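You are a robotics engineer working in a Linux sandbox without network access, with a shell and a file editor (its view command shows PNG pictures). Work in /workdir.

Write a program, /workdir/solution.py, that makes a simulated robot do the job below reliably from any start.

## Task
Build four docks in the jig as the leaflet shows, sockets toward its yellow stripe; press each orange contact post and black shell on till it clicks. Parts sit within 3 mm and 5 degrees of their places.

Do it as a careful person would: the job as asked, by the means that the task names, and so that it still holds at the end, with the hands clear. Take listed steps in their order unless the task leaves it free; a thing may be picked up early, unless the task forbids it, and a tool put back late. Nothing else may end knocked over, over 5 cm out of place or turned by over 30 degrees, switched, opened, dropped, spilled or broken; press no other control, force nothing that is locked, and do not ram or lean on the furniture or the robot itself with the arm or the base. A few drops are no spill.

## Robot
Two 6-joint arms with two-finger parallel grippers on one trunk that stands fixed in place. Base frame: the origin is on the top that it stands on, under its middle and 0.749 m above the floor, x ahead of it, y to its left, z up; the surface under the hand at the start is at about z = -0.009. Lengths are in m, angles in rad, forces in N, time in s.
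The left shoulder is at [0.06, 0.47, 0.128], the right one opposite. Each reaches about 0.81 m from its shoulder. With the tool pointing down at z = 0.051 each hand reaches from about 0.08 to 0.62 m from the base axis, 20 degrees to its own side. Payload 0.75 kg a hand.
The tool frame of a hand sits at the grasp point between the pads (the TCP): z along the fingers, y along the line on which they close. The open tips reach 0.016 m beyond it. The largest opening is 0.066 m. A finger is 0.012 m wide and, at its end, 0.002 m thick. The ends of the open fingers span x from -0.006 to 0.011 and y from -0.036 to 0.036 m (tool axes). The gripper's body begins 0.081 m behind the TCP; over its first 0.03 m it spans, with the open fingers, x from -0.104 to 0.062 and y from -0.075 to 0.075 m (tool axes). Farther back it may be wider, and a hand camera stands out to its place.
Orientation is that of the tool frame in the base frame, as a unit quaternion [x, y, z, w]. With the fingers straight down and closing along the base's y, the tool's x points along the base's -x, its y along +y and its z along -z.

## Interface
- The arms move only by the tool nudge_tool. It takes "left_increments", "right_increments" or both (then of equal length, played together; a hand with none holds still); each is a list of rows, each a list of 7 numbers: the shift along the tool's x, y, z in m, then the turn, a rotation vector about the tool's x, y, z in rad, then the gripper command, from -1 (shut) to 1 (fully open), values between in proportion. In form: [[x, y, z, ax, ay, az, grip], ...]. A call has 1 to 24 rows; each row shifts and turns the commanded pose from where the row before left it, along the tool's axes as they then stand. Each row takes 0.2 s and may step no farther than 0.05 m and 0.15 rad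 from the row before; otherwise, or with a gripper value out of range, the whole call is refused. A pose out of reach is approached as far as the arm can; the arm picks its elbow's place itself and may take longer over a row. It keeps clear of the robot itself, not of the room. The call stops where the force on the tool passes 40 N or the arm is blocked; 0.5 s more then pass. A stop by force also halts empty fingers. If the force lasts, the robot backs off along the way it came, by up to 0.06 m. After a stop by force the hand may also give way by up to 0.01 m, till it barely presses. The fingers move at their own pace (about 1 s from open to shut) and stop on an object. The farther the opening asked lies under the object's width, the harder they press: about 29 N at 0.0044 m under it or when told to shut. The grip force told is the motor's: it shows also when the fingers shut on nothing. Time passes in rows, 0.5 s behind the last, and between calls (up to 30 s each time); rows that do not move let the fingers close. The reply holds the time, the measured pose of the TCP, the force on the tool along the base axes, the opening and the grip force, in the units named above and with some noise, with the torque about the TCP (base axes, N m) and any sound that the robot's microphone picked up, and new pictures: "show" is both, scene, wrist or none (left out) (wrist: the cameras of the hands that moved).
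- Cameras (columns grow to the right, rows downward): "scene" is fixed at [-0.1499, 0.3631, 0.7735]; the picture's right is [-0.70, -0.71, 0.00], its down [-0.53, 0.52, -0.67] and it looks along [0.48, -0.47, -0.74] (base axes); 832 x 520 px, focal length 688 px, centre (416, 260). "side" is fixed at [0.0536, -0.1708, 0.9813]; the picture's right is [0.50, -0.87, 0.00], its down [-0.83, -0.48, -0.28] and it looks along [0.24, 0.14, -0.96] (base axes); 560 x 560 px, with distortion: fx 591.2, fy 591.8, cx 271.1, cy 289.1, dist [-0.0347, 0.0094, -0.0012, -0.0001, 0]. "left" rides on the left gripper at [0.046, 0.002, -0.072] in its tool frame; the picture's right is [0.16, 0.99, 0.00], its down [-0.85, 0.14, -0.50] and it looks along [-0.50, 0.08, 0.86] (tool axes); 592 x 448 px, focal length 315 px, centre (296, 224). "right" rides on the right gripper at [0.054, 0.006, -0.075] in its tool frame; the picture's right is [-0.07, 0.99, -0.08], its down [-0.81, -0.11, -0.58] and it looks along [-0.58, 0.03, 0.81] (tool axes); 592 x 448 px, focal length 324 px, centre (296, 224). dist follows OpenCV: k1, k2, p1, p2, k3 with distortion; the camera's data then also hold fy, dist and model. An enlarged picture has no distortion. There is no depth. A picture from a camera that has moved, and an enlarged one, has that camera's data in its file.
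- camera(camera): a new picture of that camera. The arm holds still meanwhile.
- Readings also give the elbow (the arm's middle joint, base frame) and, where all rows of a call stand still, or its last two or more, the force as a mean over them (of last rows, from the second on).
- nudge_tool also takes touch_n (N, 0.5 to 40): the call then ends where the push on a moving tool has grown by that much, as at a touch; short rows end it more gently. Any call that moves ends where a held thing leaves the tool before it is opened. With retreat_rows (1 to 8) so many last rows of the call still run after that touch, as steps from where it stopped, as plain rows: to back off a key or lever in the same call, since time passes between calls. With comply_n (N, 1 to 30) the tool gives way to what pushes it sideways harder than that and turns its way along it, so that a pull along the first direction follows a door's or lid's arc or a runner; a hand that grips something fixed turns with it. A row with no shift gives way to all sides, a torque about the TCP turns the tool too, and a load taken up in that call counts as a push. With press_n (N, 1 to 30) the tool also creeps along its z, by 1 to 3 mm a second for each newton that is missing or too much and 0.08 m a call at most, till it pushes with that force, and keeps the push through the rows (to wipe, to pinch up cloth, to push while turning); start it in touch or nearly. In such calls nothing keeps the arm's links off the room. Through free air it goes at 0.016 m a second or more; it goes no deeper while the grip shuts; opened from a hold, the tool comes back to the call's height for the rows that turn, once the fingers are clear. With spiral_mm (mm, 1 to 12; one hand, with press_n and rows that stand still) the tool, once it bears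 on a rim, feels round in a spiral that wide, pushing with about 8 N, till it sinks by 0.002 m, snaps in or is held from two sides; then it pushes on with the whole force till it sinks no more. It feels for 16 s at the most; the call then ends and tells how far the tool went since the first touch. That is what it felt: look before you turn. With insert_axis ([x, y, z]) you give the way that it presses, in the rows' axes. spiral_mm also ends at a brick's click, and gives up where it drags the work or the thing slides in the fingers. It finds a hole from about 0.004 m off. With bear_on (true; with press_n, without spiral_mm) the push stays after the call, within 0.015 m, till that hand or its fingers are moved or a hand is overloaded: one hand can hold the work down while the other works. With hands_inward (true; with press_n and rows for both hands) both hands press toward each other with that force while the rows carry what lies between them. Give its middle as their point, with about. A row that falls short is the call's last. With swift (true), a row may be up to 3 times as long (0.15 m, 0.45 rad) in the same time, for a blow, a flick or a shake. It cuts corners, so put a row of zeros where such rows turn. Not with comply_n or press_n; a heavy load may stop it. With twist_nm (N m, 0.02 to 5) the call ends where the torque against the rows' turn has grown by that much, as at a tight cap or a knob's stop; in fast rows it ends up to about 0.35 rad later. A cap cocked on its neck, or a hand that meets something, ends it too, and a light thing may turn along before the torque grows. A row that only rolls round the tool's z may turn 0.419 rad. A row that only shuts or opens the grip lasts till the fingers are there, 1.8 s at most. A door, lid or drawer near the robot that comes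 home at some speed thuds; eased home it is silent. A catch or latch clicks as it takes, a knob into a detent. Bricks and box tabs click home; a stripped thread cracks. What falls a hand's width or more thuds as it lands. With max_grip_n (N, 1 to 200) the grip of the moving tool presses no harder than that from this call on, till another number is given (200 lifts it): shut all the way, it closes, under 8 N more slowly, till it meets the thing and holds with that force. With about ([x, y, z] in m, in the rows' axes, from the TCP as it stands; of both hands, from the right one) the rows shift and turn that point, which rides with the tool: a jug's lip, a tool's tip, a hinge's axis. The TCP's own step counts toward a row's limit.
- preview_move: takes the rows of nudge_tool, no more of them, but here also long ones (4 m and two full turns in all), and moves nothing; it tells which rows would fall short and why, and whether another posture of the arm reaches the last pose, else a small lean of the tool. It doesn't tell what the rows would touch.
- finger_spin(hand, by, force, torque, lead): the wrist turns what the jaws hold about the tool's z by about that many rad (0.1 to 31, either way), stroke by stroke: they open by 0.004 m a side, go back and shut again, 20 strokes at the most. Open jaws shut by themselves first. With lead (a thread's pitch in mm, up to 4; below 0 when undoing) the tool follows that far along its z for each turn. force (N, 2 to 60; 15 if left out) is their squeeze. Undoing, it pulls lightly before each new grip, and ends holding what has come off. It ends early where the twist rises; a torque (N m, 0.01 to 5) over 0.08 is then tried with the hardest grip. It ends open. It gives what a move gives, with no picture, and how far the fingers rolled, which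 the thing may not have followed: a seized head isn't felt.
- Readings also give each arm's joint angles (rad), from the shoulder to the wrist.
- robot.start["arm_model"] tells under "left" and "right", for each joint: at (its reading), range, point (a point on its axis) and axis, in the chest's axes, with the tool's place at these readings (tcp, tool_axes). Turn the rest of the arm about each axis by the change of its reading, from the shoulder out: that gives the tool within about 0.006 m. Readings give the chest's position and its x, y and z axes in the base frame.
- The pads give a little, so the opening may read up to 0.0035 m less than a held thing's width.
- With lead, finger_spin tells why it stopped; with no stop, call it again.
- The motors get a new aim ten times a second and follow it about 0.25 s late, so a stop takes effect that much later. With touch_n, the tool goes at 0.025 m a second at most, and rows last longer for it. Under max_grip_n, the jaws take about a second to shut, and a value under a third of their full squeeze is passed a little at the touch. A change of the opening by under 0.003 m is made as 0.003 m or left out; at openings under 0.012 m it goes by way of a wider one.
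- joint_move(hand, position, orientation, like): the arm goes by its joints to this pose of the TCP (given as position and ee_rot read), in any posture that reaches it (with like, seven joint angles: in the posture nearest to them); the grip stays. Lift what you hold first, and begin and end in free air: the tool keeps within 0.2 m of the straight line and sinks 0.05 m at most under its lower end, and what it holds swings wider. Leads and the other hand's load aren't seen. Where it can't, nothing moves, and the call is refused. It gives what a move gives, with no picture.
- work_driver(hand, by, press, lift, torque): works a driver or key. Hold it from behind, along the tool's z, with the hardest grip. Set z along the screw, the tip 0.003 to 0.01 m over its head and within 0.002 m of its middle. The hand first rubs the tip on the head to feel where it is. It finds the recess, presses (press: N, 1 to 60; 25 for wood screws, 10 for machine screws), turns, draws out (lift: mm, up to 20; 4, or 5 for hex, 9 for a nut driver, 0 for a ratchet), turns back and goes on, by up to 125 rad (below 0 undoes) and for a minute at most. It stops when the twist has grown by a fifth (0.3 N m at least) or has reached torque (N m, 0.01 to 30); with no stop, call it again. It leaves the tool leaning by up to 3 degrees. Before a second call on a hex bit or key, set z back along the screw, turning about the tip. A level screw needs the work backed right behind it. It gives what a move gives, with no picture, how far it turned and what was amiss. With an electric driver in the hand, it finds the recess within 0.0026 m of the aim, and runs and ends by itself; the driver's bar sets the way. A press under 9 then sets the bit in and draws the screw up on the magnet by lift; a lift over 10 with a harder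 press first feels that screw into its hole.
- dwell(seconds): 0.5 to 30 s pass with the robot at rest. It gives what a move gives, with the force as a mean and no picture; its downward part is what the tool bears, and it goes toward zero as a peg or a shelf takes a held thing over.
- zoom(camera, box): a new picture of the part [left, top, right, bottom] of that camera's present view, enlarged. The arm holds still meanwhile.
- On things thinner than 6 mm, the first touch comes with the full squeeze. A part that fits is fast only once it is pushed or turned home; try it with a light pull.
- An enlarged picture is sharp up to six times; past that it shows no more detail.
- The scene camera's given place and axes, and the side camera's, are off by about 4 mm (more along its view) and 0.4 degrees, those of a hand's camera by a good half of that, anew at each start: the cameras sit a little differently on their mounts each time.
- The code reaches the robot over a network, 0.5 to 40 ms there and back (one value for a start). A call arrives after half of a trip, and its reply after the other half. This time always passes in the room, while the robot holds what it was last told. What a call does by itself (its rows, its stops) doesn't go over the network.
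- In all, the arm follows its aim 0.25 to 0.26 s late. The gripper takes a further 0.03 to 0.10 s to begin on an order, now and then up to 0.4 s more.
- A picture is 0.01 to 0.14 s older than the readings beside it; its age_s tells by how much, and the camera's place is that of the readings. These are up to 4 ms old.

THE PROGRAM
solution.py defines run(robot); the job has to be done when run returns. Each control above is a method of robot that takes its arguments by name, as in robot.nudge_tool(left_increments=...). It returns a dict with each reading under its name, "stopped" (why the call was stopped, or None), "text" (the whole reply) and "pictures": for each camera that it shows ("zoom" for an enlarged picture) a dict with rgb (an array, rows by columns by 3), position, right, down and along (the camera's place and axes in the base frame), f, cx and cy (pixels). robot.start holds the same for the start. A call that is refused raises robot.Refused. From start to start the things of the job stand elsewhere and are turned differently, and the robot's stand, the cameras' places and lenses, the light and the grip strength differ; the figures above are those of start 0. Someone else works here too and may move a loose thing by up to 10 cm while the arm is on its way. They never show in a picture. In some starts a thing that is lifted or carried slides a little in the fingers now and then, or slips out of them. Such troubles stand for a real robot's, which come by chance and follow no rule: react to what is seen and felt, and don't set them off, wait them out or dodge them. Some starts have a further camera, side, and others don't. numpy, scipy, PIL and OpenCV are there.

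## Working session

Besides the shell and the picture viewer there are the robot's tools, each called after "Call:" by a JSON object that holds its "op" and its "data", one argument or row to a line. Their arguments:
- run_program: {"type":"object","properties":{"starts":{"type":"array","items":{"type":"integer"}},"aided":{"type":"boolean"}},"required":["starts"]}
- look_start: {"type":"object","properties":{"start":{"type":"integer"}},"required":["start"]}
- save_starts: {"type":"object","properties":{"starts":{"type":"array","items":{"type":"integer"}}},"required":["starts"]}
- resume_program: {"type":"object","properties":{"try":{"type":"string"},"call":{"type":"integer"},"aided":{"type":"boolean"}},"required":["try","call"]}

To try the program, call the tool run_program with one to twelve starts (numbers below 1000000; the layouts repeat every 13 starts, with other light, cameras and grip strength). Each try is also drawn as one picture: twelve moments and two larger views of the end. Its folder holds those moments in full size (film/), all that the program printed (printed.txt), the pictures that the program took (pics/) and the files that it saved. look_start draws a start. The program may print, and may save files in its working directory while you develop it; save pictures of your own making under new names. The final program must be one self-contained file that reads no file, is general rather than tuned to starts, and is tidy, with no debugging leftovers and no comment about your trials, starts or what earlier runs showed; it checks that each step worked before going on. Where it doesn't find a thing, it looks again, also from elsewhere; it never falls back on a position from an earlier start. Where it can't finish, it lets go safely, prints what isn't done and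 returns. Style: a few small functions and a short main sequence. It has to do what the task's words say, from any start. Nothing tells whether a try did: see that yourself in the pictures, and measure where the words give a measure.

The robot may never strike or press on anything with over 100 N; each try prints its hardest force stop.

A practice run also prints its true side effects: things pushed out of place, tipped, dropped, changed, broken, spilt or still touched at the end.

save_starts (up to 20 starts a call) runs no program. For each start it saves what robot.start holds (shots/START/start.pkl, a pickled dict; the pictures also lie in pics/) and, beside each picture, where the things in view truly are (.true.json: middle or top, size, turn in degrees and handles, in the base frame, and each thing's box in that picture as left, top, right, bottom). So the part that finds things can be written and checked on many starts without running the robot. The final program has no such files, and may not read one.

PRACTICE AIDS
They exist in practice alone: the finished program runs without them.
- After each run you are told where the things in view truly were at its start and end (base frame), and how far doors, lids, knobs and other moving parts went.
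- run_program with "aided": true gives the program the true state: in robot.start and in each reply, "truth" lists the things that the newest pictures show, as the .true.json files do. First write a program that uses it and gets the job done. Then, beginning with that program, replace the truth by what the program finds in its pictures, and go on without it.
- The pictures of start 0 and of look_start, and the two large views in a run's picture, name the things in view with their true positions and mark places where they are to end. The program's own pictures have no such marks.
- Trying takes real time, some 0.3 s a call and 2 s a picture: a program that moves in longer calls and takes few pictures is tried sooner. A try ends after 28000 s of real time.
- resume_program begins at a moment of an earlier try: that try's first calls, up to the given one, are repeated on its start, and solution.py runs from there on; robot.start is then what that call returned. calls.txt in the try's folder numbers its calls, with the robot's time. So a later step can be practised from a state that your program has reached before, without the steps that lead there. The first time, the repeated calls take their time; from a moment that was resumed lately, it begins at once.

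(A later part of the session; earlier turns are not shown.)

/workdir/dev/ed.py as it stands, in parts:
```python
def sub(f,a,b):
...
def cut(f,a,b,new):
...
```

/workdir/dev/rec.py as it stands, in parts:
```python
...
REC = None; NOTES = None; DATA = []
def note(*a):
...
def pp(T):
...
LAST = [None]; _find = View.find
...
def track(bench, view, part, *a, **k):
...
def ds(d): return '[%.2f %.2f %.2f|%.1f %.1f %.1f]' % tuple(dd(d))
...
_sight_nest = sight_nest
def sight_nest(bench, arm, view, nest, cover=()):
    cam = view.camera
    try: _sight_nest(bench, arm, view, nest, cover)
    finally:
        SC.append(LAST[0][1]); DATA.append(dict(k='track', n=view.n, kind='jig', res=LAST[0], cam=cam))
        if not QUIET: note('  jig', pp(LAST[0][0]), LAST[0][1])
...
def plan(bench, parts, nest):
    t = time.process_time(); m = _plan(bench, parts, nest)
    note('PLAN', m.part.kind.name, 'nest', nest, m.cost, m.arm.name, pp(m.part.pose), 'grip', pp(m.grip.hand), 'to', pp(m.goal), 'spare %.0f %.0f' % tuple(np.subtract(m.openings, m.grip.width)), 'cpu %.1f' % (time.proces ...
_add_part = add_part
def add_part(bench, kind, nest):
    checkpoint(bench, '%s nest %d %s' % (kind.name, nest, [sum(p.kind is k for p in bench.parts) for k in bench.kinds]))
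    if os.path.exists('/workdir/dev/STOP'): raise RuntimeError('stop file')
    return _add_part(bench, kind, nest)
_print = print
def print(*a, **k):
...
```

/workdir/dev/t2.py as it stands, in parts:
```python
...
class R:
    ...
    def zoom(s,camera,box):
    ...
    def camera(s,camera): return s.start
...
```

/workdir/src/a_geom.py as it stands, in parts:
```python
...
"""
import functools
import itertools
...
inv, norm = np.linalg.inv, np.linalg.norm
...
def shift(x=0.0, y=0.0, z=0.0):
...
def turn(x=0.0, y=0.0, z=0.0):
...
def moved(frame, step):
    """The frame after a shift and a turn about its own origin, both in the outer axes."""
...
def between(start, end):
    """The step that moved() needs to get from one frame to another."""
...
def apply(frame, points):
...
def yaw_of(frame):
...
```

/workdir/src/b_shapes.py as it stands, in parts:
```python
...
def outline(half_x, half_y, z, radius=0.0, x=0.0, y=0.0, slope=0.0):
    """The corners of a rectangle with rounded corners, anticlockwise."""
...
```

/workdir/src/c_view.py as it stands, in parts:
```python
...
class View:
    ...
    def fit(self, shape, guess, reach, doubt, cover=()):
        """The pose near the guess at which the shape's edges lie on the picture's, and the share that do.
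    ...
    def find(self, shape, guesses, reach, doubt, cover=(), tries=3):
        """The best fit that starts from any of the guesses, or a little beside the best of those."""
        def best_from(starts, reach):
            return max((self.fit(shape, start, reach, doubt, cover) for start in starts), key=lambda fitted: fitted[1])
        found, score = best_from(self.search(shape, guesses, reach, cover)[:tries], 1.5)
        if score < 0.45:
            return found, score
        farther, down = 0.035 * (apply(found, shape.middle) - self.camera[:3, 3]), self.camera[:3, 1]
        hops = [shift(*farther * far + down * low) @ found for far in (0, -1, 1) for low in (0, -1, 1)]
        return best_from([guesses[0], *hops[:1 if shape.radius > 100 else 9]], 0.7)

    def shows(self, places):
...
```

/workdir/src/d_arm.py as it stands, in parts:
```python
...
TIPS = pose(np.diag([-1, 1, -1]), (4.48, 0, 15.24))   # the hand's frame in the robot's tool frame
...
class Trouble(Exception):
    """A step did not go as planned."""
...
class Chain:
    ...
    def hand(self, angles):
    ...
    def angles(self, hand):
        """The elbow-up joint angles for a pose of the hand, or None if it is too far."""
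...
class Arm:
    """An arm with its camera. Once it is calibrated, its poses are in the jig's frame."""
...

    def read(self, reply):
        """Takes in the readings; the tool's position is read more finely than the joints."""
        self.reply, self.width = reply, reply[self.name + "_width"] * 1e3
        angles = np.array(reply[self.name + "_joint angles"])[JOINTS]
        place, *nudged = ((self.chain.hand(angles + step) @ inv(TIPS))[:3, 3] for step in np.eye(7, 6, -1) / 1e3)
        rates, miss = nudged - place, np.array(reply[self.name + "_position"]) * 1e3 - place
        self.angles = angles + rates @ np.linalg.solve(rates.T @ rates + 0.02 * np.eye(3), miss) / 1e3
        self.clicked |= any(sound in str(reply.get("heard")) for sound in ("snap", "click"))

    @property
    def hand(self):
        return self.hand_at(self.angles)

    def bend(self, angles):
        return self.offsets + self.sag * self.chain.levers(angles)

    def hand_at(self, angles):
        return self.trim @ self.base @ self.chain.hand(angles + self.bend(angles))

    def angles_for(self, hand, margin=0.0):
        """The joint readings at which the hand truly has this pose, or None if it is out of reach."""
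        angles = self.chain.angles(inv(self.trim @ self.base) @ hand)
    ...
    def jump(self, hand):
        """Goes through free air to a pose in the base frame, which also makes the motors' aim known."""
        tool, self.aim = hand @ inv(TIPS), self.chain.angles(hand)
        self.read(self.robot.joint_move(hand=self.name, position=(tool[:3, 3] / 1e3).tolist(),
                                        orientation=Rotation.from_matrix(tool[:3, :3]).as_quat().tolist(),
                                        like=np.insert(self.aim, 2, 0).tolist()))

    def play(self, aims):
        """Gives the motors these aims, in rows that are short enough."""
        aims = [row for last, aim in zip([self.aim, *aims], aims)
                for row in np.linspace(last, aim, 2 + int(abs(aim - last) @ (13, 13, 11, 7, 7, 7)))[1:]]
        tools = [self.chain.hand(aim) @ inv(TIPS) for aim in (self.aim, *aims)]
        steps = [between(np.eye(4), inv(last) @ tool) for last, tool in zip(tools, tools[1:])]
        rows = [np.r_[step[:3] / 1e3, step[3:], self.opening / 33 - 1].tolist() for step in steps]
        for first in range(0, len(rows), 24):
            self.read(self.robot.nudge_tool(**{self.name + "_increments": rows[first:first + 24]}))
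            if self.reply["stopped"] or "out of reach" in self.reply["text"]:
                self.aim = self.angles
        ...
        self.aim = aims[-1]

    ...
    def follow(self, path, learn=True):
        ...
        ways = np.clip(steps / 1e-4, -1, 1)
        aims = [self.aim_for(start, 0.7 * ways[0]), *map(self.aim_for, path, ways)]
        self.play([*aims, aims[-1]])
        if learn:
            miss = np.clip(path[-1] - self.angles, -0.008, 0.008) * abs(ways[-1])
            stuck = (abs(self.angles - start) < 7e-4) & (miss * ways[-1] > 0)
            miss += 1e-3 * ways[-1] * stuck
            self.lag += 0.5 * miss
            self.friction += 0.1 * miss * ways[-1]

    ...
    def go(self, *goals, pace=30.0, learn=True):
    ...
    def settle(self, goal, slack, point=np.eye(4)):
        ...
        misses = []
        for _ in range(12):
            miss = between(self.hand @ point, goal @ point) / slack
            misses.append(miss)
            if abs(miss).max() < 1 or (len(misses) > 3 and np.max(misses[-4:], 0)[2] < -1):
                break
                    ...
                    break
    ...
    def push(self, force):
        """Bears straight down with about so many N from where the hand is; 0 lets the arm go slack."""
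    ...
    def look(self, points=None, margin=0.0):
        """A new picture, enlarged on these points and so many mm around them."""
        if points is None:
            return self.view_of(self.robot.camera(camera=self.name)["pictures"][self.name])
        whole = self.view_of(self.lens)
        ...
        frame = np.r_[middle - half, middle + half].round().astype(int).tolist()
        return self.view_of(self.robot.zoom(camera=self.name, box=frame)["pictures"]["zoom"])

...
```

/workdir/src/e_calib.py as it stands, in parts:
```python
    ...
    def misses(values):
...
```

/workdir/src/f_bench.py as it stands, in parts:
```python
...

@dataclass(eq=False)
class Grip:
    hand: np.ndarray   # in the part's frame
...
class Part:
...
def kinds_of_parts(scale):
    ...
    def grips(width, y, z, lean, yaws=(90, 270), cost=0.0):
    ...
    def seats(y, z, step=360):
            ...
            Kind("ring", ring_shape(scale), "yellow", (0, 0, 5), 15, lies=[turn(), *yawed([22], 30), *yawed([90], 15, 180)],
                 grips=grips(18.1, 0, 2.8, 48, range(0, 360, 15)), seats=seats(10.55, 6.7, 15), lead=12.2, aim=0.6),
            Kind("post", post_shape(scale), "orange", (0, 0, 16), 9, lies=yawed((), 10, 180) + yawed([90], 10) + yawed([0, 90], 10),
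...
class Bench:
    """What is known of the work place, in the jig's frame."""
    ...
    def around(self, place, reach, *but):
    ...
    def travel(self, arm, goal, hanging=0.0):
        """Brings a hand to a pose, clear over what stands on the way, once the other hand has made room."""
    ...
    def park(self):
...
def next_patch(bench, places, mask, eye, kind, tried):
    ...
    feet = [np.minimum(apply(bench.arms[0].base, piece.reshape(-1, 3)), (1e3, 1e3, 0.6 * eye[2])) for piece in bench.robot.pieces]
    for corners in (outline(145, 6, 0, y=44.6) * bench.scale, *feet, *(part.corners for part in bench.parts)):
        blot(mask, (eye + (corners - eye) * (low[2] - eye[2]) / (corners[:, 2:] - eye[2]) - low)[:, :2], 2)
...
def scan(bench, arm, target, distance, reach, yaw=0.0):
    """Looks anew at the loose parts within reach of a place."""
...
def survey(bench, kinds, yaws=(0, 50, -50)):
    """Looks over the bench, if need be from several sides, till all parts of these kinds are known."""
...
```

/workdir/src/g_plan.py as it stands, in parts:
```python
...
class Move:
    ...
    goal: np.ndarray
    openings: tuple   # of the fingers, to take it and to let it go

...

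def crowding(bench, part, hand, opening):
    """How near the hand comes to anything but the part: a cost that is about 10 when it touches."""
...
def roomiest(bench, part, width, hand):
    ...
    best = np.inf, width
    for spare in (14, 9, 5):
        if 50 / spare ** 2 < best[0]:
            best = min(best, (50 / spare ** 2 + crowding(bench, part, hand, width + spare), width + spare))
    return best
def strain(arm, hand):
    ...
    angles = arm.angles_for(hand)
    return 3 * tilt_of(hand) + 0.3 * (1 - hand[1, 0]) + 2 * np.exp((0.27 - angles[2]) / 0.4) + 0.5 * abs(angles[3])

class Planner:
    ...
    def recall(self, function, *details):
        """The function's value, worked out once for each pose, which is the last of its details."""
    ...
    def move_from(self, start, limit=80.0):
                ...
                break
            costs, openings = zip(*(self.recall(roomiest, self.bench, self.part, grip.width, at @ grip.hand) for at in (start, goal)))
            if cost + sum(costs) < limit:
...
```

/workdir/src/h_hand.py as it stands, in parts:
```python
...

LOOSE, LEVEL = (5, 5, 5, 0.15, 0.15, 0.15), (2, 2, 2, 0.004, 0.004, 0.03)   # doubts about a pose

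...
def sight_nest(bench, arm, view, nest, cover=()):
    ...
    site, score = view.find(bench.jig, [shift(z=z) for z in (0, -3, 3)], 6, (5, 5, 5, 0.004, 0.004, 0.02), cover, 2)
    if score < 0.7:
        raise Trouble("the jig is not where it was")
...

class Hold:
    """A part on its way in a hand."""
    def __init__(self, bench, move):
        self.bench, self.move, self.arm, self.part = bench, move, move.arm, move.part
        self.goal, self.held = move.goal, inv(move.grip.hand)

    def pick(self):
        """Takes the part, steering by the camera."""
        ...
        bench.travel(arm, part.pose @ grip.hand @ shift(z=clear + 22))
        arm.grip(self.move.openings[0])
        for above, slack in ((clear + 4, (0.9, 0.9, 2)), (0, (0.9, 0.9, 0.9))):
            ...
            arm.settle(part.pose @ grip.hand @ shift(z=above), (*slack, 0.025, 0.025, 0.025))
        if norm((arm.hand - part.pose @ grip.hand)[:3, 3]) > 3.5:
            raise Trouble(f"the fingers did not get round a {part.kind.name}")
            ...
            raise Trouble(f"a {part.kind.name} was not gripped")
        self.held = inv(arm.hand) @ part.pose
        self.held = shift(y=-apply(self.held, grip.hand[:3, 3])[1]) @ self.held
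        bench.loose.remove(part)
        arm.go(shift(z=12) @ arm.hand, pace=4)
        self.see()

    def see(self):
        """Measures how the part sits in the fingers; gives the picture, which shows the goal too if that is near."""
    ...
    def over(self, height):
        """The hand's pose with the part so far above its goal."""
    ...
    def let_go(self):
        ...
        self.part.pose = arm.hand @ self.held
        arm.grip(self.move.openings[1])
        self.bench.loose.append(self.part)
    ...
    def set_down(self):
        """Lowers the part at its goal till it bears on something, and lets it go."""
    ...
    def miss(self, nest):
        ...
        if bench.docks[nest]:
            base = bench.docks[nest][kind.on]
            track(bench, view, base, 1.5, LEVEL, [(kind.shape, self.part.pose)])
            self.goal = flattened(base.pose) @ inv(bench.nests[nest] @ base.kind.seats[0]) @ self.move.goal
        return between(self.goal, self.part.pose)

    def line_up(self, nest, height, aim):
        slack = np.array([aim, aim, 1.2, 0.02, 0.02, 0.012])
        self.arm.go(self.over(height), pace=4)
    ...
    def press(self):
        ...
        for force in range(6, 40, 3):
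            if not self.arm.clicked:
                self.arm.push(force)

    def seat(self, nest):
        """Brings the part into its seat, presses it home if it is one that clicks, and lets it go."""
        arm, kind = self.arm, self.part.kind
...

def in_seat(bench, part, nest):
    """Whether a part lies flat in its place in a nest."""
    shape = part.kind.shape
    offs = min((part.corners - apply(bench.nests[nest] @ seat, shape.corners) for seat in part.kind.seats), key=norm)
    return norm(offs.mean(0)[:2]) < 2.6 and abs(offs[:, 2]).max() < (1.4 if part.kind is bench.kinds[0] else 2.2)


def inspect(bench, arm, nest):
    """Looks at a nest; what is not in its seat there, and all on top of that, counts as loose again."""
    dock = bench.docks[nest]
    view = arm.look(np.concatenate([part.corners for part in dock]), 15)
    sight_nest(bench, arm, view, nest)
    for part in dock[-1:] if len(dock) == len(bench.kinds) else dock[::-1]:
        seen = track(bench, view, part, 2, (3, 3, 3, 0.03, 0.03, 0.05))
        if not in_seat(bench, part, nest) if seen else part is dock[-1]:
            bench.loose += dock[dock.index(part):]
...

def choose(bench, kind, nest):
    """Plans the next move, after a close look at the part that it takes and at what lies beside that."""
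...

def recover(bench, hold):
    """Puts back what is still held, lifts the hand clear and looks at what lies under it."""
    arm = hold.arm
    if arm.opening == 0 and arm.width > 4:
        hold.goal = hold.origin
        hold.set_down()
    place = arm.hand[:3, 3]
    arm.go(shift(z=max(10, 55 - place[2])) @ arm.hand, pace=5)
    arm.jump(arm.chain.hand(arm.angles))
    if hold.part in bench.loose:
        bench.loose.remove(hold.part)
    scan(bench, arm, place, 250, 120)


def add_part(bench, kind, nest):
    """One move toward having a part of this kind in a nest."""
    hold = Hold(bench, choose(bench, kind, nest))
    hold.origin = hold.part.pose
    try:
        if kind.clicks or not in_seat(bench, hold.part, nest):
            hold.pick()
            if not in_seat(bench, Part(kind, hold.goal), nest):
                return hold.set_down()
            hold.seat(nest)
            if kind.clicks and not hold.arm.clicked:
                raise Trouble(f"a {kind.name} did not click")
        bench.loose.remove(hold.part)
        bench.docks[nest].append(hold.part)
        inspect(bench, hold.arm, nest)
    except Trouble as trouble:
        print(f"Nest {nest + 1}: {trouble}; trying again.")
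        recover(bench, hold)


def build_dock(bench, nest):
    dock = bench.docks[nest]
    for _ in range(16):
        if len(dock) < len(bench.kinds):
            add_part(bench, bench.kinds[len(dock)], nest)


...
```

```bash
cd /workdir/dev; cat > /tmp/e.py <<'EOF'
from ed import *
f='src/c_view.py'
sub(f,'''        return best_from([guesses[0], *hops[:1 if shape.radius > 100 else 9]], 0.7)
''','''        kept, hopped = best_from(guesses[:1], 0.7), best_from(hops[:1 if shape.radius > 100 else 9], 0.7)
        return hopped if hopped[1] > kept[1] + 0.02 else kept
''')
sub(f,'or a little beside the best of those."""','or beside the best; the first one wins a tie."""')
f='src/d_arm.py'
sub(f,'''    def read(self, reply):''','''    def ask(self, control, **details):
        try:
            return getattr(self.robot, control)(**details)
        except self.robot.Refused as refusal:
            raise Trouble(f"the robot refused: {refusal}") from refusal

    def read(self, reply):''')
sub(f,'''        tool, self.aim = hand @ inv(TIPS), self.chain.angles(hand)
        self.read(self.robot.joint_move(hand=self.name, position=(tool[:3, 3] / 1e3).tolist(),
                                        orientation=Rotation.from_matrix(tool[:3, :3]).as_quat().tolist(),
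                                        like=np.insert(self.aim, 2, 0).tolist()))
''','''        tool, aim = hand @ inv(TIPS), self.chain.angles(hand)
        self.read(self.ask("joint_move", hand=self.name, position=(tool[:3, 3] / 1e3).tolist(),
                           orientation=Rotation.from_matrix(tool[:3, :3]).as_quat().tolist(), like=np.insert(aim, 2, 0).tolist()))
        self.aim = aim
''')
sub(f,'self.robot.nudge_tool(**','self.ask("nudge_tool", **')
sub(f,'self.robot.camera(camera','self.ask("camera", camera')
sub(f,'self.robot.zoom(camera','self.ask("zoom", camera')
sub(f,'''        self.play([*aims, aims[-1]])
        if learn:''','''        self.play([*aims[len(path) == 1:], aims[-1]])
        if learn:''')
sub(f,'''            miss += 1e-3 * ways[-1] * stuck
            self.lag += 0.5 * miss
            self.friction += 0.1 * miss * ways[-1]''','''            miss += 2e-3 * ways[-1] * stuck
            self.lag += 0.3 * miss
            self.friction += 0.06 * miss * ways[-1]''')
sub(f,'''        for _ in range(12):
            miss = between''','''        for leeway in np.linspace(1, 1.6, 14):
            miss = between''')
sub(f,'abs(miss).max() < 1 or (len(misses) > 3 and np.max(misses[-4:], 0)[2] < -1)','abs(miss).max() < leeway or (len(misses) > 4 and np.max(misses[-5:], 0)[2] < -1)')
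sub(f,'''    def bend(self''','''    @property
    def holding(self):
        return self.opening == 0 and self.width > 4

    def bend(self''')
f='src/f_bench.py'
sub(f,'grips(18.1, 0, 2.8, 48, range(0, 360, 15)), seats=seats(10.55, 6.7, 15)','grips(18.1, 0, 3, 48, range(0, 360, 30)), seats=seats(10.55, 6.7, 30)')
sub(f,'''    for corners in (outline(145, 6, 0, y=44.6) * bench.scale, *feet, *(part.corners for part in bench.parts)):''','''    known = [part.corners for part in bench.parts if part.kind.colour == kind.colour and part.kind.breadth >= kind.breadth]
    for corners in (outline(145, 6, 0, y=44.6) * bench.scale, *feet, *known):''')
f='src/g_plan.py'
sub(f,'''@dataclass(eq=False)
class Move:''','''RELEASE = 6   # how far the fingers open to let a part go


@dataclass(eq=False)
class Move:''')
sub(f,'    openings: tuple   # of the fingers, to take it and to let it go','    opening: float   # of the fingers as they come to take it')
sub(f,'2 * np.exp((0.27','5 * np.exp((0.27')
cut(f,'''            costs, openings = zip(''','''        return best''','''            taking, opening = self.recall(roomiest, self.bench, self.part, grip.width, start @ grip.hand)
            if cost + taking < limit:
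                cost += taking + self.recall(crowding, self.bench, self.part, grip.width + RELEASE, goal @ grip.hand)
                if cost < limit:
                    limit, best = cost, Move(cost, arm, self.part, grip, goal, opening)
''')
sub(f,'def crowding(bench, part, hand, opening):','def crowding(bench, part, opening, hand):')
sub(f,'''    for spare in (14, 9, 5):
        if 50 / spare ** 2 < best[0]:
            best = min(best, (50 / spare ** 2 + crowding(bench, part, hand, width + spare), width + spare))''','''    for spare, cost in ((14, 0), (9, 0.4), (5, 1.8)):
        if cost < best[0]:
            best = min(best, (cost + crowding(bench, part, width + spare, hand), width + spare))''')
f='src/h_hand.py'
cut(f,'LOOSE, LEVEL','def sight_nest','''def track(bench, view, part, reach, doubt=(5, 5, 5, 0.15, 0.15, 0.15), turns=((0, 0, 0),)):
    """Finds a part near where it is thought to be; tells whether it is there."""
    guesses = [shift(*part.middle + (0, 0, z)) @ turn(*by) @ shift(*-part.middle) @ part.pose
               for by in turns for z in (0, -reach / 2, reach / 2)]
    found, score = view.find(part.kind.shape, guesses, reach, doubt, bench.around(part.middle, 110, part), 2)
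    if score > 0.6:
        part.pose = found
    return score > 0.6


''')
sub(f,'if score < 0.7:','if score < 0.5:')
sub(f,'self.goal, self.held = move.goal, inv(move.grip.hand)','self.origin, self.goal, self.held = move.part.pose, move.goal, inv(move.grip.hand)')
sub(f,'arm.grip(self.move.openings[0])','arm.grip(self.move.opening)')
sub(f,'arm.grip(self.move.openings[1])','arm.grip(self.move.grip.width + RELEASE)')
sub(f,'[:3, 3]) > 3.5:','[:3, 3]) > 3:')
sub(f,'''        self.held = inv(arm.hand) @ part.pose
        self.held = shift(y''','''        self.origin, self.held = part.pose, inv(arm.hand) @ part.pose
        self.held = shift(y''')
sub(f,'''        self.see()
        arm.settle(self.over(8)''','''        with contextlib.suppress(Trouble):
            self.see()
        arm.settle(self.over(8)''')
cut(f,'''            base = bench.docks[nest][kind.on]''','''        return between(self.goal''','''            base = bench.docks[nest][kind.on]
            cover = [(kind.shape, self.part.pose), *bench.around(base.middle, 110, base)]
            found, score = view.fit(base.kind.shape, base.pose, 1.5, (1, 1, 0.2, 0.004, 0.004, 0.02), cover)
            if score > 0.6:
                base.pose = bedded(found, base.kind)
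            self.goal = base.pose @ inv(bench.nests[nest] @ base.kind.seats[0]) @ self.move.goal
''')
sub(f,'''class Hold:''','''def bedded(frame, kind):
    """A part's pose, made level and set at the height of its seat."""
    return shift(*frame[:2, 3], kind.seats[0][2, 3]) @ turn(z=yaw_of(frame))


class Hold:''')
sub(f,'''            if not self.arm.clicked:
                self.arm.push(force)
''','''            if not self.arm.clicked:
                self.arm.push(force)
        if not self.arm.clicked:
            raise Trouble(f"a {self.part.kind.name} did not click")
''')
cut(f,'def in_seat','def choose','''def in_seat(bench, part, nest):
    """Whether a part lies flat in its place in a nest."""
    offs = min((part.corners - apply(bench.nests[nest] @ seat, part.kind.shape.corners) for seat in part.kind.seats), key=norm)
    return norm(offs.mean(0)[:2]) < 2.6 and -4 < offs[:, 2].max() < min(2.8, 0.6 * part.kind.lead)


def inspect(bench, arm, part, nest):
    """Checks by the camera that a part that was let go is in its seat."""
    view = arm.look(part.corners, 60 - part.kind.shape.radius)
    sight_nest(bench, arm, view, nest)
    if not (track(bench, view, part, 3, (3, 3, 3, 0.03, 0.03, 0.05)) and in_seat(bench, part, nest)):
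        raise Trouble(f"a {part.kind.name} is not in its seat")


''')
cut(f,'def recover',None,'''def recover(bench, hold):
    """Puts back what is still held, lifts the hand clear and finds the part again."""
    arm, part = hold.arm, hold.part
    if arm.holding:
        hold.goal = hold.origin
        with contextlib.suppress(Trouble):
            hold.set_down()
    place = arm.hand[:3, 3]
    if part in bench.loose:
        bench.loose.remove(part)
    withdraw(arm)
    scan(bench, arm, place, 250, 120)
    survey(bench, [part.kind])


def withdraw(arm):
    """Frees the fingers and lifts them clear."""
    arm.grip(min(66, max(arm.opening, arm.width + RELEASE * arm.holding)))
    arm.go(shift(z=max(10, 55 - arm.hand[2, 3])) @ arm.hand, pace=5)
    arm.jump(arm.chain.hand(arm.angles))


def add_part(bench, kind, nest):
    """One move toward having a part of this kind in a nest."""
    hold = Hold(bench, choose(bench, kind, nest))
    arm, part = hold.arm, hold.part
    try:
        if in_seat(bench, part, nest) and not kind.clicks:
            bench.travel(arm, hold.over(35))
        else:
            hold.pick()
            if not in_seat(bench, Part(kind, hold.goal), nest):
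                return hold.set_down()
            hold.seat(nest)
        if not kind.clicks:
            inspect(bench, arm, part, nest)
    except Trouble as trouble:
        print(f"Nest {nest + 1}: {trouble}; trying again.")
        return recover(bench, hold)
    part.pose = bedded(hold.goal if kind.clicks else part.pose, kind)
    bench.loose.remove(part)
    bench.docks[nest].append(part)


def build_dock(bench, nest):
    dock = bench.docks[nest]
    for _ in range(20):
        if len(dock) < len(bench.kinds):
            add_part(bench, bench.kinds[len(dock)], nest)


def run(robot):
    bench = Bench(robot)
    survey(bench, bench.kinds, yaws=(0,))
    work(bench)


def work(bench):
    middle = inv(bench.arms[0].base)
    for nest in [0, *sorted((1, 2, 3), key=lambda nest: -abs((middle @ bench.nests[nest])[1, 3]))]:
        build_dock(bench, nest)
    bench.park()
    print([len(dock) for dock in bench.docks])
''')
sub('src/a_geom.py','import functools','import contextlib\nimport functools')
f='dev/rec.py'
sub(f,'''m.part.kind.name, 'nest', nest, m.cost''','''m.part.kind.name, nest, m.cost''')
sub(f,''' 'spare %.0f %.0f' % tuple(np.subtract(m.openings, m.grip.width))''',''' 'spare %.0f' % (m.opening - m.grip.width)''')
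sub(f,'''    return _add_part(bench, kind, nest)
''','''    TRIES.append((kind.name, nest))
    if TRIES.count(TRIES[-1]) > 5: raise RuntimeError('too many tries')
    return _add_part(bench, kind, nest)
TRIES = []
_inspect = inspect
def inspect(bench, arm, part, nest):
    try: _inspect(bench, arm, part, nest)
    finally:
        d = min((between(bench.nests[nest] @ s, LAST[0][0]) for s in part.kind.seats), key=lambda d: norm(d[3:]))
        DATA.append(dict(k='inspect', n=len(REC.log), kind=part.kind.name, off=d, score=LAST[0][1])); note('  inspect', ds(d))
_settle = Arm.settle
def settle(s, goal, slack, point=np.eye(4)):
    n = len(REC.log); _settle(s, goal, slack, point)
    DATA.append(dict(k='settle', n=len(REC.log), steps=len(REC.log) - n, slack=slack, miss=between(s.hand @ point, goal @ point), q=s.angles))
Arm.settle = settle
_grip = Arm.grip
def grip(s, opening):
    _grip(s, opening); note('  grip %.1f got %.1f' % (opening, s.width), pp(s.hand))
Arm.grip = grip
''')
EOF
cp /tmp/e.py e.py; python e.py; cd ..; dev/build.sh rec; ls dev/STOP; df -h /workdir | tail -1; du -sh runs
```

```text
1400 solution.py
/dev/vda        252G  3.5G   78G   5% /
1.7G	runsls: cannot access 'dev/STOP': No such file or directory
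```

Call:
{"op": "run_program", "data": {
  "starts": [0,1,2,3,4,5]
}}

```text
start 0: the program ran to its end; ended at 2334 s after 1108 calls; force stops 1, the hardest at 40 N; side effects: none; picture: runs/021_start0/film.png
truly, at the start (base frame, m): base plate middle [0.25, 0.165, 0.006], turned -108.0 degrees; circuit board middle [0.41, 0.063, 0.008], turned -83.0 degrees; ring weight middle [0.33, 0.122, 0.0], turned -154.0 degrees; base plate middle [0.276, 0.243, 0.006], turned -29.0 degrees; circuit board middle [0.418, -0.005, 0.008], turned -83.0 degrees; ring weight middle [0.342, 0.061, 0.004], turned -83.0 degrees; base plate middle [0.354, 0.167, 0.006], turned -109.0 degrees; circuit board middle [0.426, -0.073, 0.008], turned -83.0 degrees; ring weight middle [0.333, 0.029, 0.0], turned -47.0 degrees; base plate middle [0.369, 0.239, 0.006], turned -66.0 degrees; circuit board middle [0.435, -0.141, 0.008], turned -83.0 degrees; ring weight middle [0.355, -0.009, 0.0], turned -35.0 degrees; contact post middle [0.354, -0.09, 0.013], turned 96.0 degrees; dock shell middle [0.315, -0.267, 0.017], turned -49.0 degrees; contact post middle [0.38, -0.126, 0.001], turned 176.0 degrees; dock shell middle [0.302, -0.343, 0.017], turned 90.0 degrees
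truly, at the end (base frame, m): base plate middle [0.257, 0.047, 0.019], turned -83.0 degrees; circuit board middle [0.257, 0.047, 0.02], turned -83.0 degrees; ring weight middle [0.277, -0.02, 0.02], turned -107.0 degrees; base plate middle [0.282, -0.162, 0.019], turned -83.0 degrees; circuit board middle [0.267, -0.021, 0.02], turned -83.0 degrees; ring weight middle [0.267, 0.048, 0.02], turned -102.0 degrees; base plate middle [0.274, -0.093, 0.019], turned -83.0 degrees; circuit board middle [0.274, -0.092, 0.02], turned -83.0 degrees; ring weight middle [0.284, -0.091, 0.02], turned -13.0 degrees; base plate middle [0.266, -0.022, 0.019], turned -83.0 degrees; circuit board middle [0.283, -0.163, 0.02], turned -83.0 degrees; ring weight middle [0.293, -0.162, 0.02], turned 62.0 degrees; contact post middle [0.248, 0.045, 0.035], turned 97.0 degrees; dock shell middle [0.257, 0.047, 0.034], turned -83.0 degrees; contact post middle [0.258, -0.022, 0.035], turned 97.0 degrees; dock shell middle [0.266, -0.022, 0.034], turned -83.0 degrees
Nest 2: the right arm stopped: stopped in row 14 (right hand): the force on the tool passed its limit at 40 N (the readings are from after the stop); the commanded pose is now the measured one; trying again.
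[5, 5, 5, 5]
calls 1108 real 2272 in robot 2074 cpu 196 MB [258, 258]

start 1: the program ran to its end; ended at 1729 s after 807 calls; force stops 2, the hardest at 42 N; side effects: none; picture: runs/021_start1/film.png
truly, at the start (base frame, m): base plate middle [0.248, 0.194, 0.013], turned -99.0 degrees; circuit board middle [0.399, 0.103, 0.015], turned -87.0 degrees; ring weight middle [0.33, 0.149, 0.011], turned -87.0 degrees; base plate middle [0.253, 0.291, 0.013], turned 132.0 degrees; circuit board middle [0.403, 0.035, 0.015], turned -87.0 degrees; ring weight middle [0.332, 0.105, 0.011], turned -87.0 degrees; base plate middle [0.366, 0.195, 0.013], turned -152.0 degrees; circuit board middle [0.401, -0.031, 0.015], turned -122.0 degrees; ring weight middle [0.348, 0.049, 0.007], turned -50.0 degrees; base plate middle [0.395, 0.271, 0.013], turned 147.0 degrees; circuit board middle [0.41, -0.101, 0.015], turned -87.0 degrees; ring weight middle [0.337, 0.019, 0.011], turned -87.0 degrees; contact post middle [0.324, -0.011, 0.008], turned -97.0 degrees; dock shell middle [0.266, -0.223, 0.024], turned 81.0 degrees; contact post middle [0.354, -0.059, 0.02], turned 86.0 degrees; dock shell middle [0.276, -0.308, 0.024], turned -113.0 degrees
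truly, at the end (base frame, m): base plate middle [0.246, 0.098, 0.026], turned -87.0 degrees; circuit board middle [0.247, 0.099, 0.027], turned -88.0 degrees; ring weight middle [0.257, 0.098, 0.027], turned -93.0 degrees; base plate middle [0.255, -0.041, 0.026], turned -87.0 degrees; circuit board middle [0.403, 0.036, 0.015], turned -87.0 degrees; ring weight middle [0.266, -0.04, 0.027], turned -90.0 degrees; base plate middle [0.257, -0.111, 0.026], turned -87.0 degrees; circuit board middle [0.256, -0.041, 0.027], turned -87.0 degrees; ring weight middle [0.348, 0.05, 0.007], turned -50.0 degrees; base plate middle [0.396, 0.272, 0.013], turned 147.0 degrees; circuit board middle [0.257, -0.111, 0.027], turned -87.0 degrees; ring weight middle [0.268, -0.11, 0.027], turned 6.0 degrees; contact post middle [0.325, -0.01, 0.008], turned -97.0 degrees; dock shell middle [0.257, -0.111, 0.04], turned -87.0 degrees; contact post middle [0.238, 0.098, 0.041], turned -87.0 degrees; dock shell middle [0.276, -0.308, 0.024], turned -113.0 degrees
Nest 3: the right arm stopped: stopped in row 2 (right hand): the force on the tool passed its limit at 42 N (the readings are from after the stop); the commanded pose is now the measured one; trying again.
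Nest 3: the fingers did not get round a post; trying again.
Nest 3: the fingers did not get round a post; trying again.
Nest 3: the right arm stopped: stopped in row 2 (right hand): the force on the tool passed its limit at 40 N (the readings are from after the stop); the commanded pose is now the measured one; trying again.
Nest 3: the fingers did not get round a post; trying again.
Traceback (most recent call last):
  File "solution.py", line 1297, in run
    try: (globals().get('main') or _main)(REC)
         ~~~~~~~~~~~~~~~~~~~~~~~~~~~~~~~~^^^^^
  File "solution.py", line 1254, in run
    work(bench)
    ~~~~^^^^^^^
  File "solution.py", line 1260, in work
    build_dock(bench, nest)
    ~~~~~~~~~~^^^^^^^^^^^^^
  File "solution.py", line 1248, in build_dock
    add_part(bench, bench.kinds[len(dock)], nest)
    ~~~~~~~~^^^^^^^^^^^^^^^^^^^^^^^^^^^^^^^^^^^^^
  File "solution.py", line 1379, in add_part
    if TRIES.count(TRIES[-1]) > 5: raise RuntimeError('too many tries')
                                   ^^^^^^^^^^^^^^^^^^^^^^^^^^^^^^^^^^^^
RuntimeError: too many tries

calls 807 real 1728 in robot 1522 cpu 202 MB [248, 248]

start 2: the program ran to its end; ended at 2355 s after 1139 calls; force stops 1, the hardest at 162 N; side effects: none; picture: runs/021_start2/film.png
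truly, at the start (base frame, m): base plate middle [0.288, 0.128, 0.012], turned -174.0 degrees; circuit board middle [0.423, 0.042, 0.014], turned -84.0 degrees; ring weight middle [0.342, 0.093, 0.009], turned 4.0 degrees; base plate middle [0.266, 0.221, 0.012], turned 64.0 degrees; circuit board middle [0.43, -0.025, 0.014], turned -84.0 degrees; ring weight middle [0.351, 0.058, 0.006], turned 129.0 degrees; base plate middle [0.369, 0.146, 0.012], turned -59.0 degrees; circuit board middle [0.438, -0.092, 0.014], turned -84.0 degrees; ring weight middle [0.361, -0.002, 0.01], turned -84.0 degrees; base plate middle [0.395, 0.221, 0.012], turned -16.0 degrees; circuit board middle [0.445, -0.159, 0.014], turned -84.0 degrees; ring weight middle [0.366, -0.045, 0.01], turned -84.0 degrees; contact post middle [0.353, -0.083, 0.007], turned -174.0 degrees; dock shell middle [0.334, -0.285, 0.023], turned -101.0 degrees; contact post middle [0.364, -0.137, 0.018], turned 91.0 degrees; dock shell middle [0.3, -0.358, 0.023], turned -57.0 degrees
truly, at the end (base frame, m): base plate middle [0.299, -0.177, 0.025], turned -83.0 degrees; circuit board middle [0.276, 0.03, 0.026], turned -83.0 degrees; ring weight middle [0.292, -0.038, 0.026], turned 66.0 degrees; base plate middle [0.282, -0.04, 0.025], turned -84.0 degrees; circuit board middle [0.282, -0.039, 0.026], turned -83.0 degrees; ring weight middle [0.285, 0.031, 0.026], turned -177.0 degrees; base plate middle [0.275, 0.029, 0.025], turned -83.0 degrees; circuit board middle [0.29, -0.108, 0.026], turned -83.0 degrees; ring weight middle [0.3, -0.107, 0.026], turned -84.0 degrees; base plate middle [0.29, -0.108, 0.025], turned -84.0 degrees; circuit board middle [0.299, -0.178, 0.026], turned -83.0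 degrees; ring weight middle [0.31, -0.176, 0.026], turned -97.0 degrees; contact post middle [0.273, -0.04, 0.04], turned 96.0 degrees; dock shell middle [0.29, -0.108, 0.039], turned -84.0 degrees; contact post middle [0.266, 0.029, 0.04], turned 97.0 degrees; dock shell middle [0.275, 0.029, 0.039], turned -83.0 degrees
Nest 3: the right arm stopped: stopped in row 1 (right hand): the force on the tool passed its limit at 162 N (the readings are from after the stop); the commanded pose is now the measured one; trying again.
Nest 2: the fingers did not get round a post; trying again.
[5, 5, 5, 5]
calls 1139 real 2385 in robot 2167 cpu 216 MB [247, 247]

start 3: the program ran to its end; ended at 942 s after 497 calls; force stops 0; side effects: none; picture: runs/021_start3/film.png
truly, at the start (base frame, m): base plate middle [0.3, 0.172, 0.009], turned -120.0 degrees; circuit board middle [0.414, 0.047, 0.012], turned -101.0 degrees; ring weight middle [0.342, 0.102, 0.004], turned -10.0 degrees; base plate middle [0.349, 0.355, 0.004], turned 6.0 degrees; circuit board middle [0.401, -0.021, 0.012], turned -101.0 degrees; ring weight middle [0.348, 0.065, 0.008], turned -101.0 degrees; base plate middle [0.38, 0.178, 0.009], turned -137.0 degrees; circuit board middle [0.389, -0.089, 0.012], turned -101.0 degrees; ring weight middle [0.34, 0.021, 0.008], turned -101.0 degrees; base plate middle [0.443, 0.231, 0.009], turned 75.0 degrees; circuit board middle [0.376, -0.157, 0.012], turned -101.0 degrees; ring weight middle [0.347, -0.008, 0.004], turned 37.0 degrees; contact post middle [0.307, -0.057, 0.016], turned -113.0 degrees; dock shell middle [0.218, -0.231, 0.021], turned 3.0 degrees; contact post middle [0.325, -0.17, 0.004], turned -128.0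 degrees; dock shell middle [0.197, -0.32, 0.021], turned -61.0 degrees
truly, at the end (base frame, m): base plate middle [0.262, 0.078, 0.023], turned -101.0 degrees; circuit board middle [0.262, 0.078, 0.024], turned -102.0 degrees; ring weight middle [0.342, 0.102, 0.004], turned -10.0 degrees; base plate middle [0.349, 0.355, 0.004], turned 6.0 degrees; circuit board middle [0.401, -0.021, 0.012], turned -101.0 degrees; ring weight middle [0.272, 0.076, 0.024], turned -107.0 degrees; base plate middle [0.286, 0.132, 0.017], turned -101.0 degrees; circuit board middle [0.388, -0.089, 0.012], turned -101.0 degrees; ring weight middle [0.34, 0.021, 0.008], turned -101.0 degrees; base plate middle [0.443, 0.231, 0.009], turned 75.0 degrees; circuit board middle [0.376, -0.157, 0.012], turned -101.0 degrees; ring weight middle [0.347, -0.008, 0.004], turned 37.0 degrees; contact post middle [0.253, 0.08, 0.038], turned -102.0 degrees; dock shell middle [0.218, -0.231, 0.021], turned 3.0 degrees; contact post middle [0.325, -0.17, 0.004], turned -128.0 degrees; dock shell middle [0.197, -0.32, 0.021], turned -61.0 degrees
Nest 4: the left arm stopped: stopped in row 24 (left hand): the held thing left the tool; the commanded pose is now the measured one; trying again.
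art(bench, kind, nest)
  File "solution.py", line 1238, in add_part
    return recover(bench, hold)
  File "solution.py", line 1212, in recover
    survey(bench, [part.kind])
    ~~~~~~^^^^^^^^^^^^^^^^^^^^
  File "solution.py", line 871, in survey
    scan(bench, arm, np.array([-arm.side * x, y]) * bench.scale, 290, 135, arm.side * yaw * DEG)
    ~~~~^^^^^^^^^^^^^^^^^^^^^^^^^^^^^^^^^^^^^^^^^^^^^^^^^^^^^^^^^^^^^^^^^^^^^^^^^^^^^^^^^^^^^^^^
  File "solution.py", line 847, in scan
    bench.travel(arm, arm.facing(target, distance, yaw))
    ~~~~~~~~~~~~^^^^^^^^^^^^^^^^^^^^^^^^^^^^^^^^^^^^^^^^
  File "solution.py", line 805, in travel
    arm.go(*(shift(z=level - end[2, 3]) @ end for end in ends if end[2, 3] < level - 3), goal, pace=20)
    ~~~~~~^^^^^^^^^^^^^^^^^^^^^^^^^^^^^^^^^^^^^^^^^^^^^^^^^^^^^^^^^^^^^^^^^^^^^^^^^^^^^^^^^^^^^^^^^^^^^
  File "solution.py", line 549, in go
    self.follow(path[1:], learn)
    ~~~~~~~~~~~^^^^^^^^^^^^^^^^^
  File "solution.py", line 1290, in follow
    _follow(s, path, *a, **k)
    ~~~~~~~^^^^^^^^^^^^^^^^^^
  File "solution.py", line 524, in follow
    self.play([*aims[len(path) == 1:], aims[-1]])
    ~~~~~~~~~^^^^^^^^^^^^^^^^^^^^^^^^^^^^^^^^^^^^
  File "solution.py", line 507, in play
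    raise Trouble(f"the {self.name} arm stopped: {self.reply['stopped'] or 'out of reach'}")
<run_path>.Trouble: the right arm stopped: stopped in row 22 (right hand): the arm was blocked (upper arm on something outside); the commanded pose is now the measured one

calls 497 real 856 in robot 774 cpu 81 MB [261, 261]

start 4: the program ran to its end; ended at 279 s after 115 calls; force stops 0; side effects: none; picture: runs/021_start4/film.png
truly, at the start (base frame, m): base plate middle [0.266, 0.182, 0.009], turned 6.0 degrees; circuit board middle [0.376, 0.04, 0.012], turned -105.0 degrees; ring weight middle [0.323, 0.104, 0.007], turned -105.0 degrees; base plate middle [0.285, 0.253, 0.009], turned -117.0 degrees; circuit board middle [0.359, -0.026, 0.012], turned -105.0 degrees; ring weight middle [0.328, 0.07, 0.004], turned -77.0 degrees; base plate middle [0.364, 0.136, 0.009], turned -107.0 degrees; circuit board middle [0.342, -0.092, 0.012], turned -105.0 degrees; ring weight middle [0.301, 0.02, 0.007], turned -105.0 degrees; base plate middle [0.374, 0.226, 0.009], turned -130.0 degrees; circuit board middle [0.325, -0.159, 0.012], turned -105.0 degrees; ring weight middle [0.291, -0.022, 0.007], turned -105.0 degrees; contact post middle [0.284, -0.054, 0.016], turned -88.0 degrees; dock shell middle [0.153, -0.242, 0.02], turned 58.0 degrees; contact post middle [0.272, -0.095, 0.016], turned 67.0 degrees; dock shell middle [0.113, -0.31, 0.02], turned 158.0 degrees
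truly, at the end (base frame, m): base plate middle [0.266, 0.182, 0.009], turned 6.0 degrees; circuit board middle [0.376, 0.04, 0.012], turned -105.0 degrees; ring weight middle [0.323, 0.104, 0.007], turned -105.0 degrees; base plate middle [0.285, 0.253, 0.009], turned -117.0 degrees; circuit board middle [0.359, -0.026, 0.012], turned -105.0 degrees; ring weight middle [0.328, 0.07, 0.004], turned -77.0 degrees; base plate middle [0.364, 0.136, 0.009], turned -107.0 degrees; circuit board middle [0.342, -0.092, 0.012], turned -105.0 degrees; ring weight middle [0.301, 0.02, 0.007], turned -105.0 degrees; base plate middle [0.374, 0.226, 0.009], turned -130.0 degrees; circuit board middle [0.325, -0.159, 0.012], turned -105.0 degrees; ring weight middle [0.291, -0.022, 0.007], turned -105.0 degrees; contact post middle [0.284, -0.054, 0.016], turned -88.0 degrees; dock shell middle [0.153, -0.242, 0.02], turned 58.0 degrees; contact post middle [0.272, -0.095, 0.016], turned 67.0 degrees; dock shell middle [0.113, -0.31, 0.02], turned 158.0 degrees
^^^^^^^^^^^^^^
  File "solution.py", line 1196, in choose
    scan(bench, move.arm, move.part.middle, 200, 35 + kind.shape.radius)
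    ~~~~^^^^^^^^^^^^^^^^^^^^^^^^^^^^^^^^^^^^^^^^^^^^^^^^^^^^^^^^^^^^^^^^
  File "solution.py", line 847, in scan
    bench.travel(arm, arm.facing(target, distance, yaw))
    ~~~~~~~~~~~~^^^^^^^^^^^^^^^^^^^^^^^^^^^^^^^^^^^^^^^^
  File "solution.py", line 798, in travel
    self.park()
    ~~~~~~~~~^^
  File "solution.py", line 809, in park
    self.travel(self.busy, self.busy.base @ self.busy.rest())
    ~~~~~~~~~~~^^^^^^^^^^^^^^^^^^^^^^^^^^^^^^^^^^^^^^^^^^^^^^
  File "solution.py", line 805, in travel
    arm.go(*(shift(z=level - end[2, 3]) @ end for end in ends if end[2, 3] < level - 3), goal, pace=20)
    ~~~~~~^^^^^^^^^^^^^^^^^^^^^^^^^^^^^^^^^^^^^^^^^^^^^^^^^^^^^^^^^^^^^^^^^^^^^^^^^^^^^^^^^^^^^^^^^^^^^
  File "solution.py", line 549, in go
    self.follow(path[1:], learn)
    ~~~~~~~~~~~^^^^^^^^^^^^^^^^^
  File "solution.py", line 1290, in follow
    _follow(s, path, *a, **k)
    ~~~~~~~^^^^^^^^^^^^^^^^^^
  File "solution.py", line 524, in follow
    self.play([*aims[len(path) == 1:], aims[-1]])
    ~~~~~~~~~^^^^^^^^^^^^^^^^^^^^^^^^^^^^^^^^^^^^
  File "solution.py", line 507, in play
    raise Trouble(f"the {self.name} arm stopped: {self.reply['stopped'] or 'out of reach'}")
<run_path>.Trouble: the right arm stopped: stopped in row 12 (right hand): the arm was blocked (upper arm on something outside); the commanded pose is now the measured one

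calls 115 real 224 in robot 197 cpu 24 MB [194, 185]

start 5: the program ran to its end; ended at 1482 s after 702 calls; force stops 1, the hardest at 49 N; side effects: none; picture: runs/021_start5/film.png
truly, at the start (base frame, m): base plate middle [0.269, 0.197, 0.012], turned -88.0 degrees; circuit board middle [0.416, 0.105, 0.015], turned -83.0 degrees; ring weight middle [0.355, 0.141, 0.006], turned 121.0 degrees; base plate middle [0.253, 0.277, 0.012], turned -112.0 degrees; circuit board middle [0.426, 0.034, 0.015], turned -83.0 degrees; ring weight middle [0.332, 0.12, 0.006], turned 108.0 degrees; base plate middle [0.38, 0.203, 0.012], turned -134.0 degrees; circuit board middle [0.435, -0.037, 0.015], turned -83.0 degrees; ring weight middle [0.352, 0.057, 0.01], turned -83.0 degrees; base plate middle [0.331, 0.3, 0.012], turned -57.0 degrees; circuit board middle [0.444, -0.108, 0.015], turned -83.0 degrees; ring weight middle [0.357, 0.011, 0.01], turned -83.0 degrees; contact post middle [0.383, -0.021, 0.007], turned 8.0 degrees; dock shell middle [0.304, -0.254, 0.024], turned 85.0 degrees; contact post middle [0.405, -0.155, 0.007], turned -154.0 degrees; dock shell middle [0.37, -0.319, 0.024], turned -119.0 degrees
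truly, at the end (base frame, m): base plate middle [0.255, 0.086, 0.026], turned -83.0 degrees; circuit board middle [0.255, 0.087, 0.027], turned -82.0 degrees; ring weight middle [0.355, 0.141, 0.006], turned 121.0 degrees; base plate middle [0.253, 0.277, 0.012], turned -112.0 degrees; circuit board middle [0.426, 0.034, 0.015], turned -83.0 degrees; ring weight middle [0.332, 0.12, 0.006], turned 108.0 degrees; base plate middle [0.284, -0.133, 0.026], turned -82.0 degrees; circuit board middle [0.435, -0.037, 0.015], turned -83.0 degrees; ring weight middle [0.295, -0.132, 0.027], turned -66.0 degrees; base plate middle [0.331, 0.3, 0.012], turned -57.0 degrees; circuit board middle [0.284, -0.134, 0.027], turned -82.0 degrees; ring weight middle [0.266, 0.088, 0.027], turned -71.0 degrees; contact post middle [0.383, -0.021, 0.007], turned 8.0 degrees; dock shell middle [0.304, -0.255, 0.024], turned 85.0 degrees; contact post middle [0.185, -0.192, 0.001], turned -170.0 degrees; dock shell middle [0.255, 0.086, 0.041], turned -83.0 degrees
Nest 1: a ring is not where it was; trying again.
Nest 4: the right arm stopped: stopped in row 4 (right hand): the force on the tool passed its limit at 49 N (the readings are from after the stop); the commanded pose is now the measured one; trying again.
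Traceback (most recent call last):
  File "solution.py", line 1297, in run
    try: (globals().get('main') or _main)(REC)
         ~~~~~~~~~~~~~~~~~~~~~~~~~~~~~~~~^^^^^
  File "solution.py", line 1254, in run
    work(bench)
    ~~~~^^^^^^^
  File "solution.py", line 1260, in work
    build_dock(bench, nest)
    ~~~~~~~~~~^^^^^^^^^^^^^
  File "solution.py", line 1248, in build_dock
    add_part(bench, bench.kinds[len(dock)], nest)
    ~~~~~~~~^^^^^^^^^^^^^^^^^^^^^^^^^^^^^^^^^^^^^
  File "solution.py", line 1379, in add_part
    if TRIES.count(TRIES[-1]) > 5: raise RuntimeError('too many tries')
                                   ^^^^^^^^^^^^^^^^^^^^^^^^^^^^^^^^^^^^
RuntimeError: too many tries

calls 702 real 1443 in robot 1281 cpu 157 MB [227, 227]
```

```bash
cd /workdir/dev; cat > n.sh <<'EOF'
#!/bin/bash
# n.sh RUN from to
awk -F'[][]' -v a=$2 -v b=$3 '$2>=a && $2<=b' /workdir/runs/$1/notes.txt | grep -v -E "${4:-identify}" | sed -e 's/ trim \[[^]]*\]//' -e 's/cpu.*//' -e 's/ goal \[[^]]*\]//' -e 's/moved.*//' -e 's/  */ /g' | cut -c1-175
EOF
chmod +x n.sh; grep -H PRINT ../runs/021_start*/notes.txt | sed 's/.*start//' | cut -c1-100
```

```text
0/notes.txt:[980] PRINT Nest 2: the right arm stopped: stopped in row 14 (right hand): the force on 
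0/notes.txt:[1108] PRINT [5, 5, 5, 5]
0/notes.txt:[1108] PRINT calls 1108 real 2272 in robot 2074 cpu 196 MB [258, 258]
1/notes.txt:[709] PRINT Nest 3: the right arm stopped: stopped in row 2 (right hand): the force on t
1/notes.txt:[731] PRINT Nest 3: the fingers did not get round a post; trying again.
1/notes.txt:[753] PRINT Nest 3: the fingers did not get round a post; trying again.
1/notes.txt:[774] PRINT Nest 3: the right arm stopped: stopped in row 2 (right hand): the force on t
1/notes.txt:[799] PRINT Nest 3: the fingers did not get round a post; trying again.
1/notes.txt:[807] PRINT Traceback (most recent call last):
1/notes.txt:[807] PRINT calls 807 real 1728 in robot 1522 cpu 202 MB [248, 248]
2/notes.txt:[630] PRINT Nest 3: the right arm stopped: stopped in row 1 (right hand): the force on t
2/notes.txt:[996] PRINT Nest 2: the fingers did not get round a post; trying again.
2/notes.txt:[1139] PRINT [5, 5, 5, 5]
2/notes.txt:[1139] PRINT calls 1139 real 2385 in robot 2167 cpu 216 MB [247, 247]
3/notes.txt:[402] PRINT Nest 4: the left arm stopped: stopped in row 24 (left hand): the held thing 
3/notes.txt:[497] PRINT art(bench, kind, nest)
3/notes.txt:[497] PRINT calls 497 real 856 in robot 774 cpu 81 MB [261, 261]
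4/notes.txt:[115] PRINT ^^^^^^^^^^^^^^
4/notes.txt:[115] PRINT calls 115 real 224 in robot 197 cpu 24 MB [194, 185]
5/notes.txt:[187] PRINT Nest 1: a ring is not where it was; trying again.
5/notes.txt:[552] PRINT Nest 4: the right arm stopped: stopped in row 4 (right hand): the force on t
5/notes.txt:[702] PRINT Traceback (most recent call last):
5/notes.txt:[702] PRINT calls 702 real 1443 in robot 1281 cpu 157 MB [227, 227]
```

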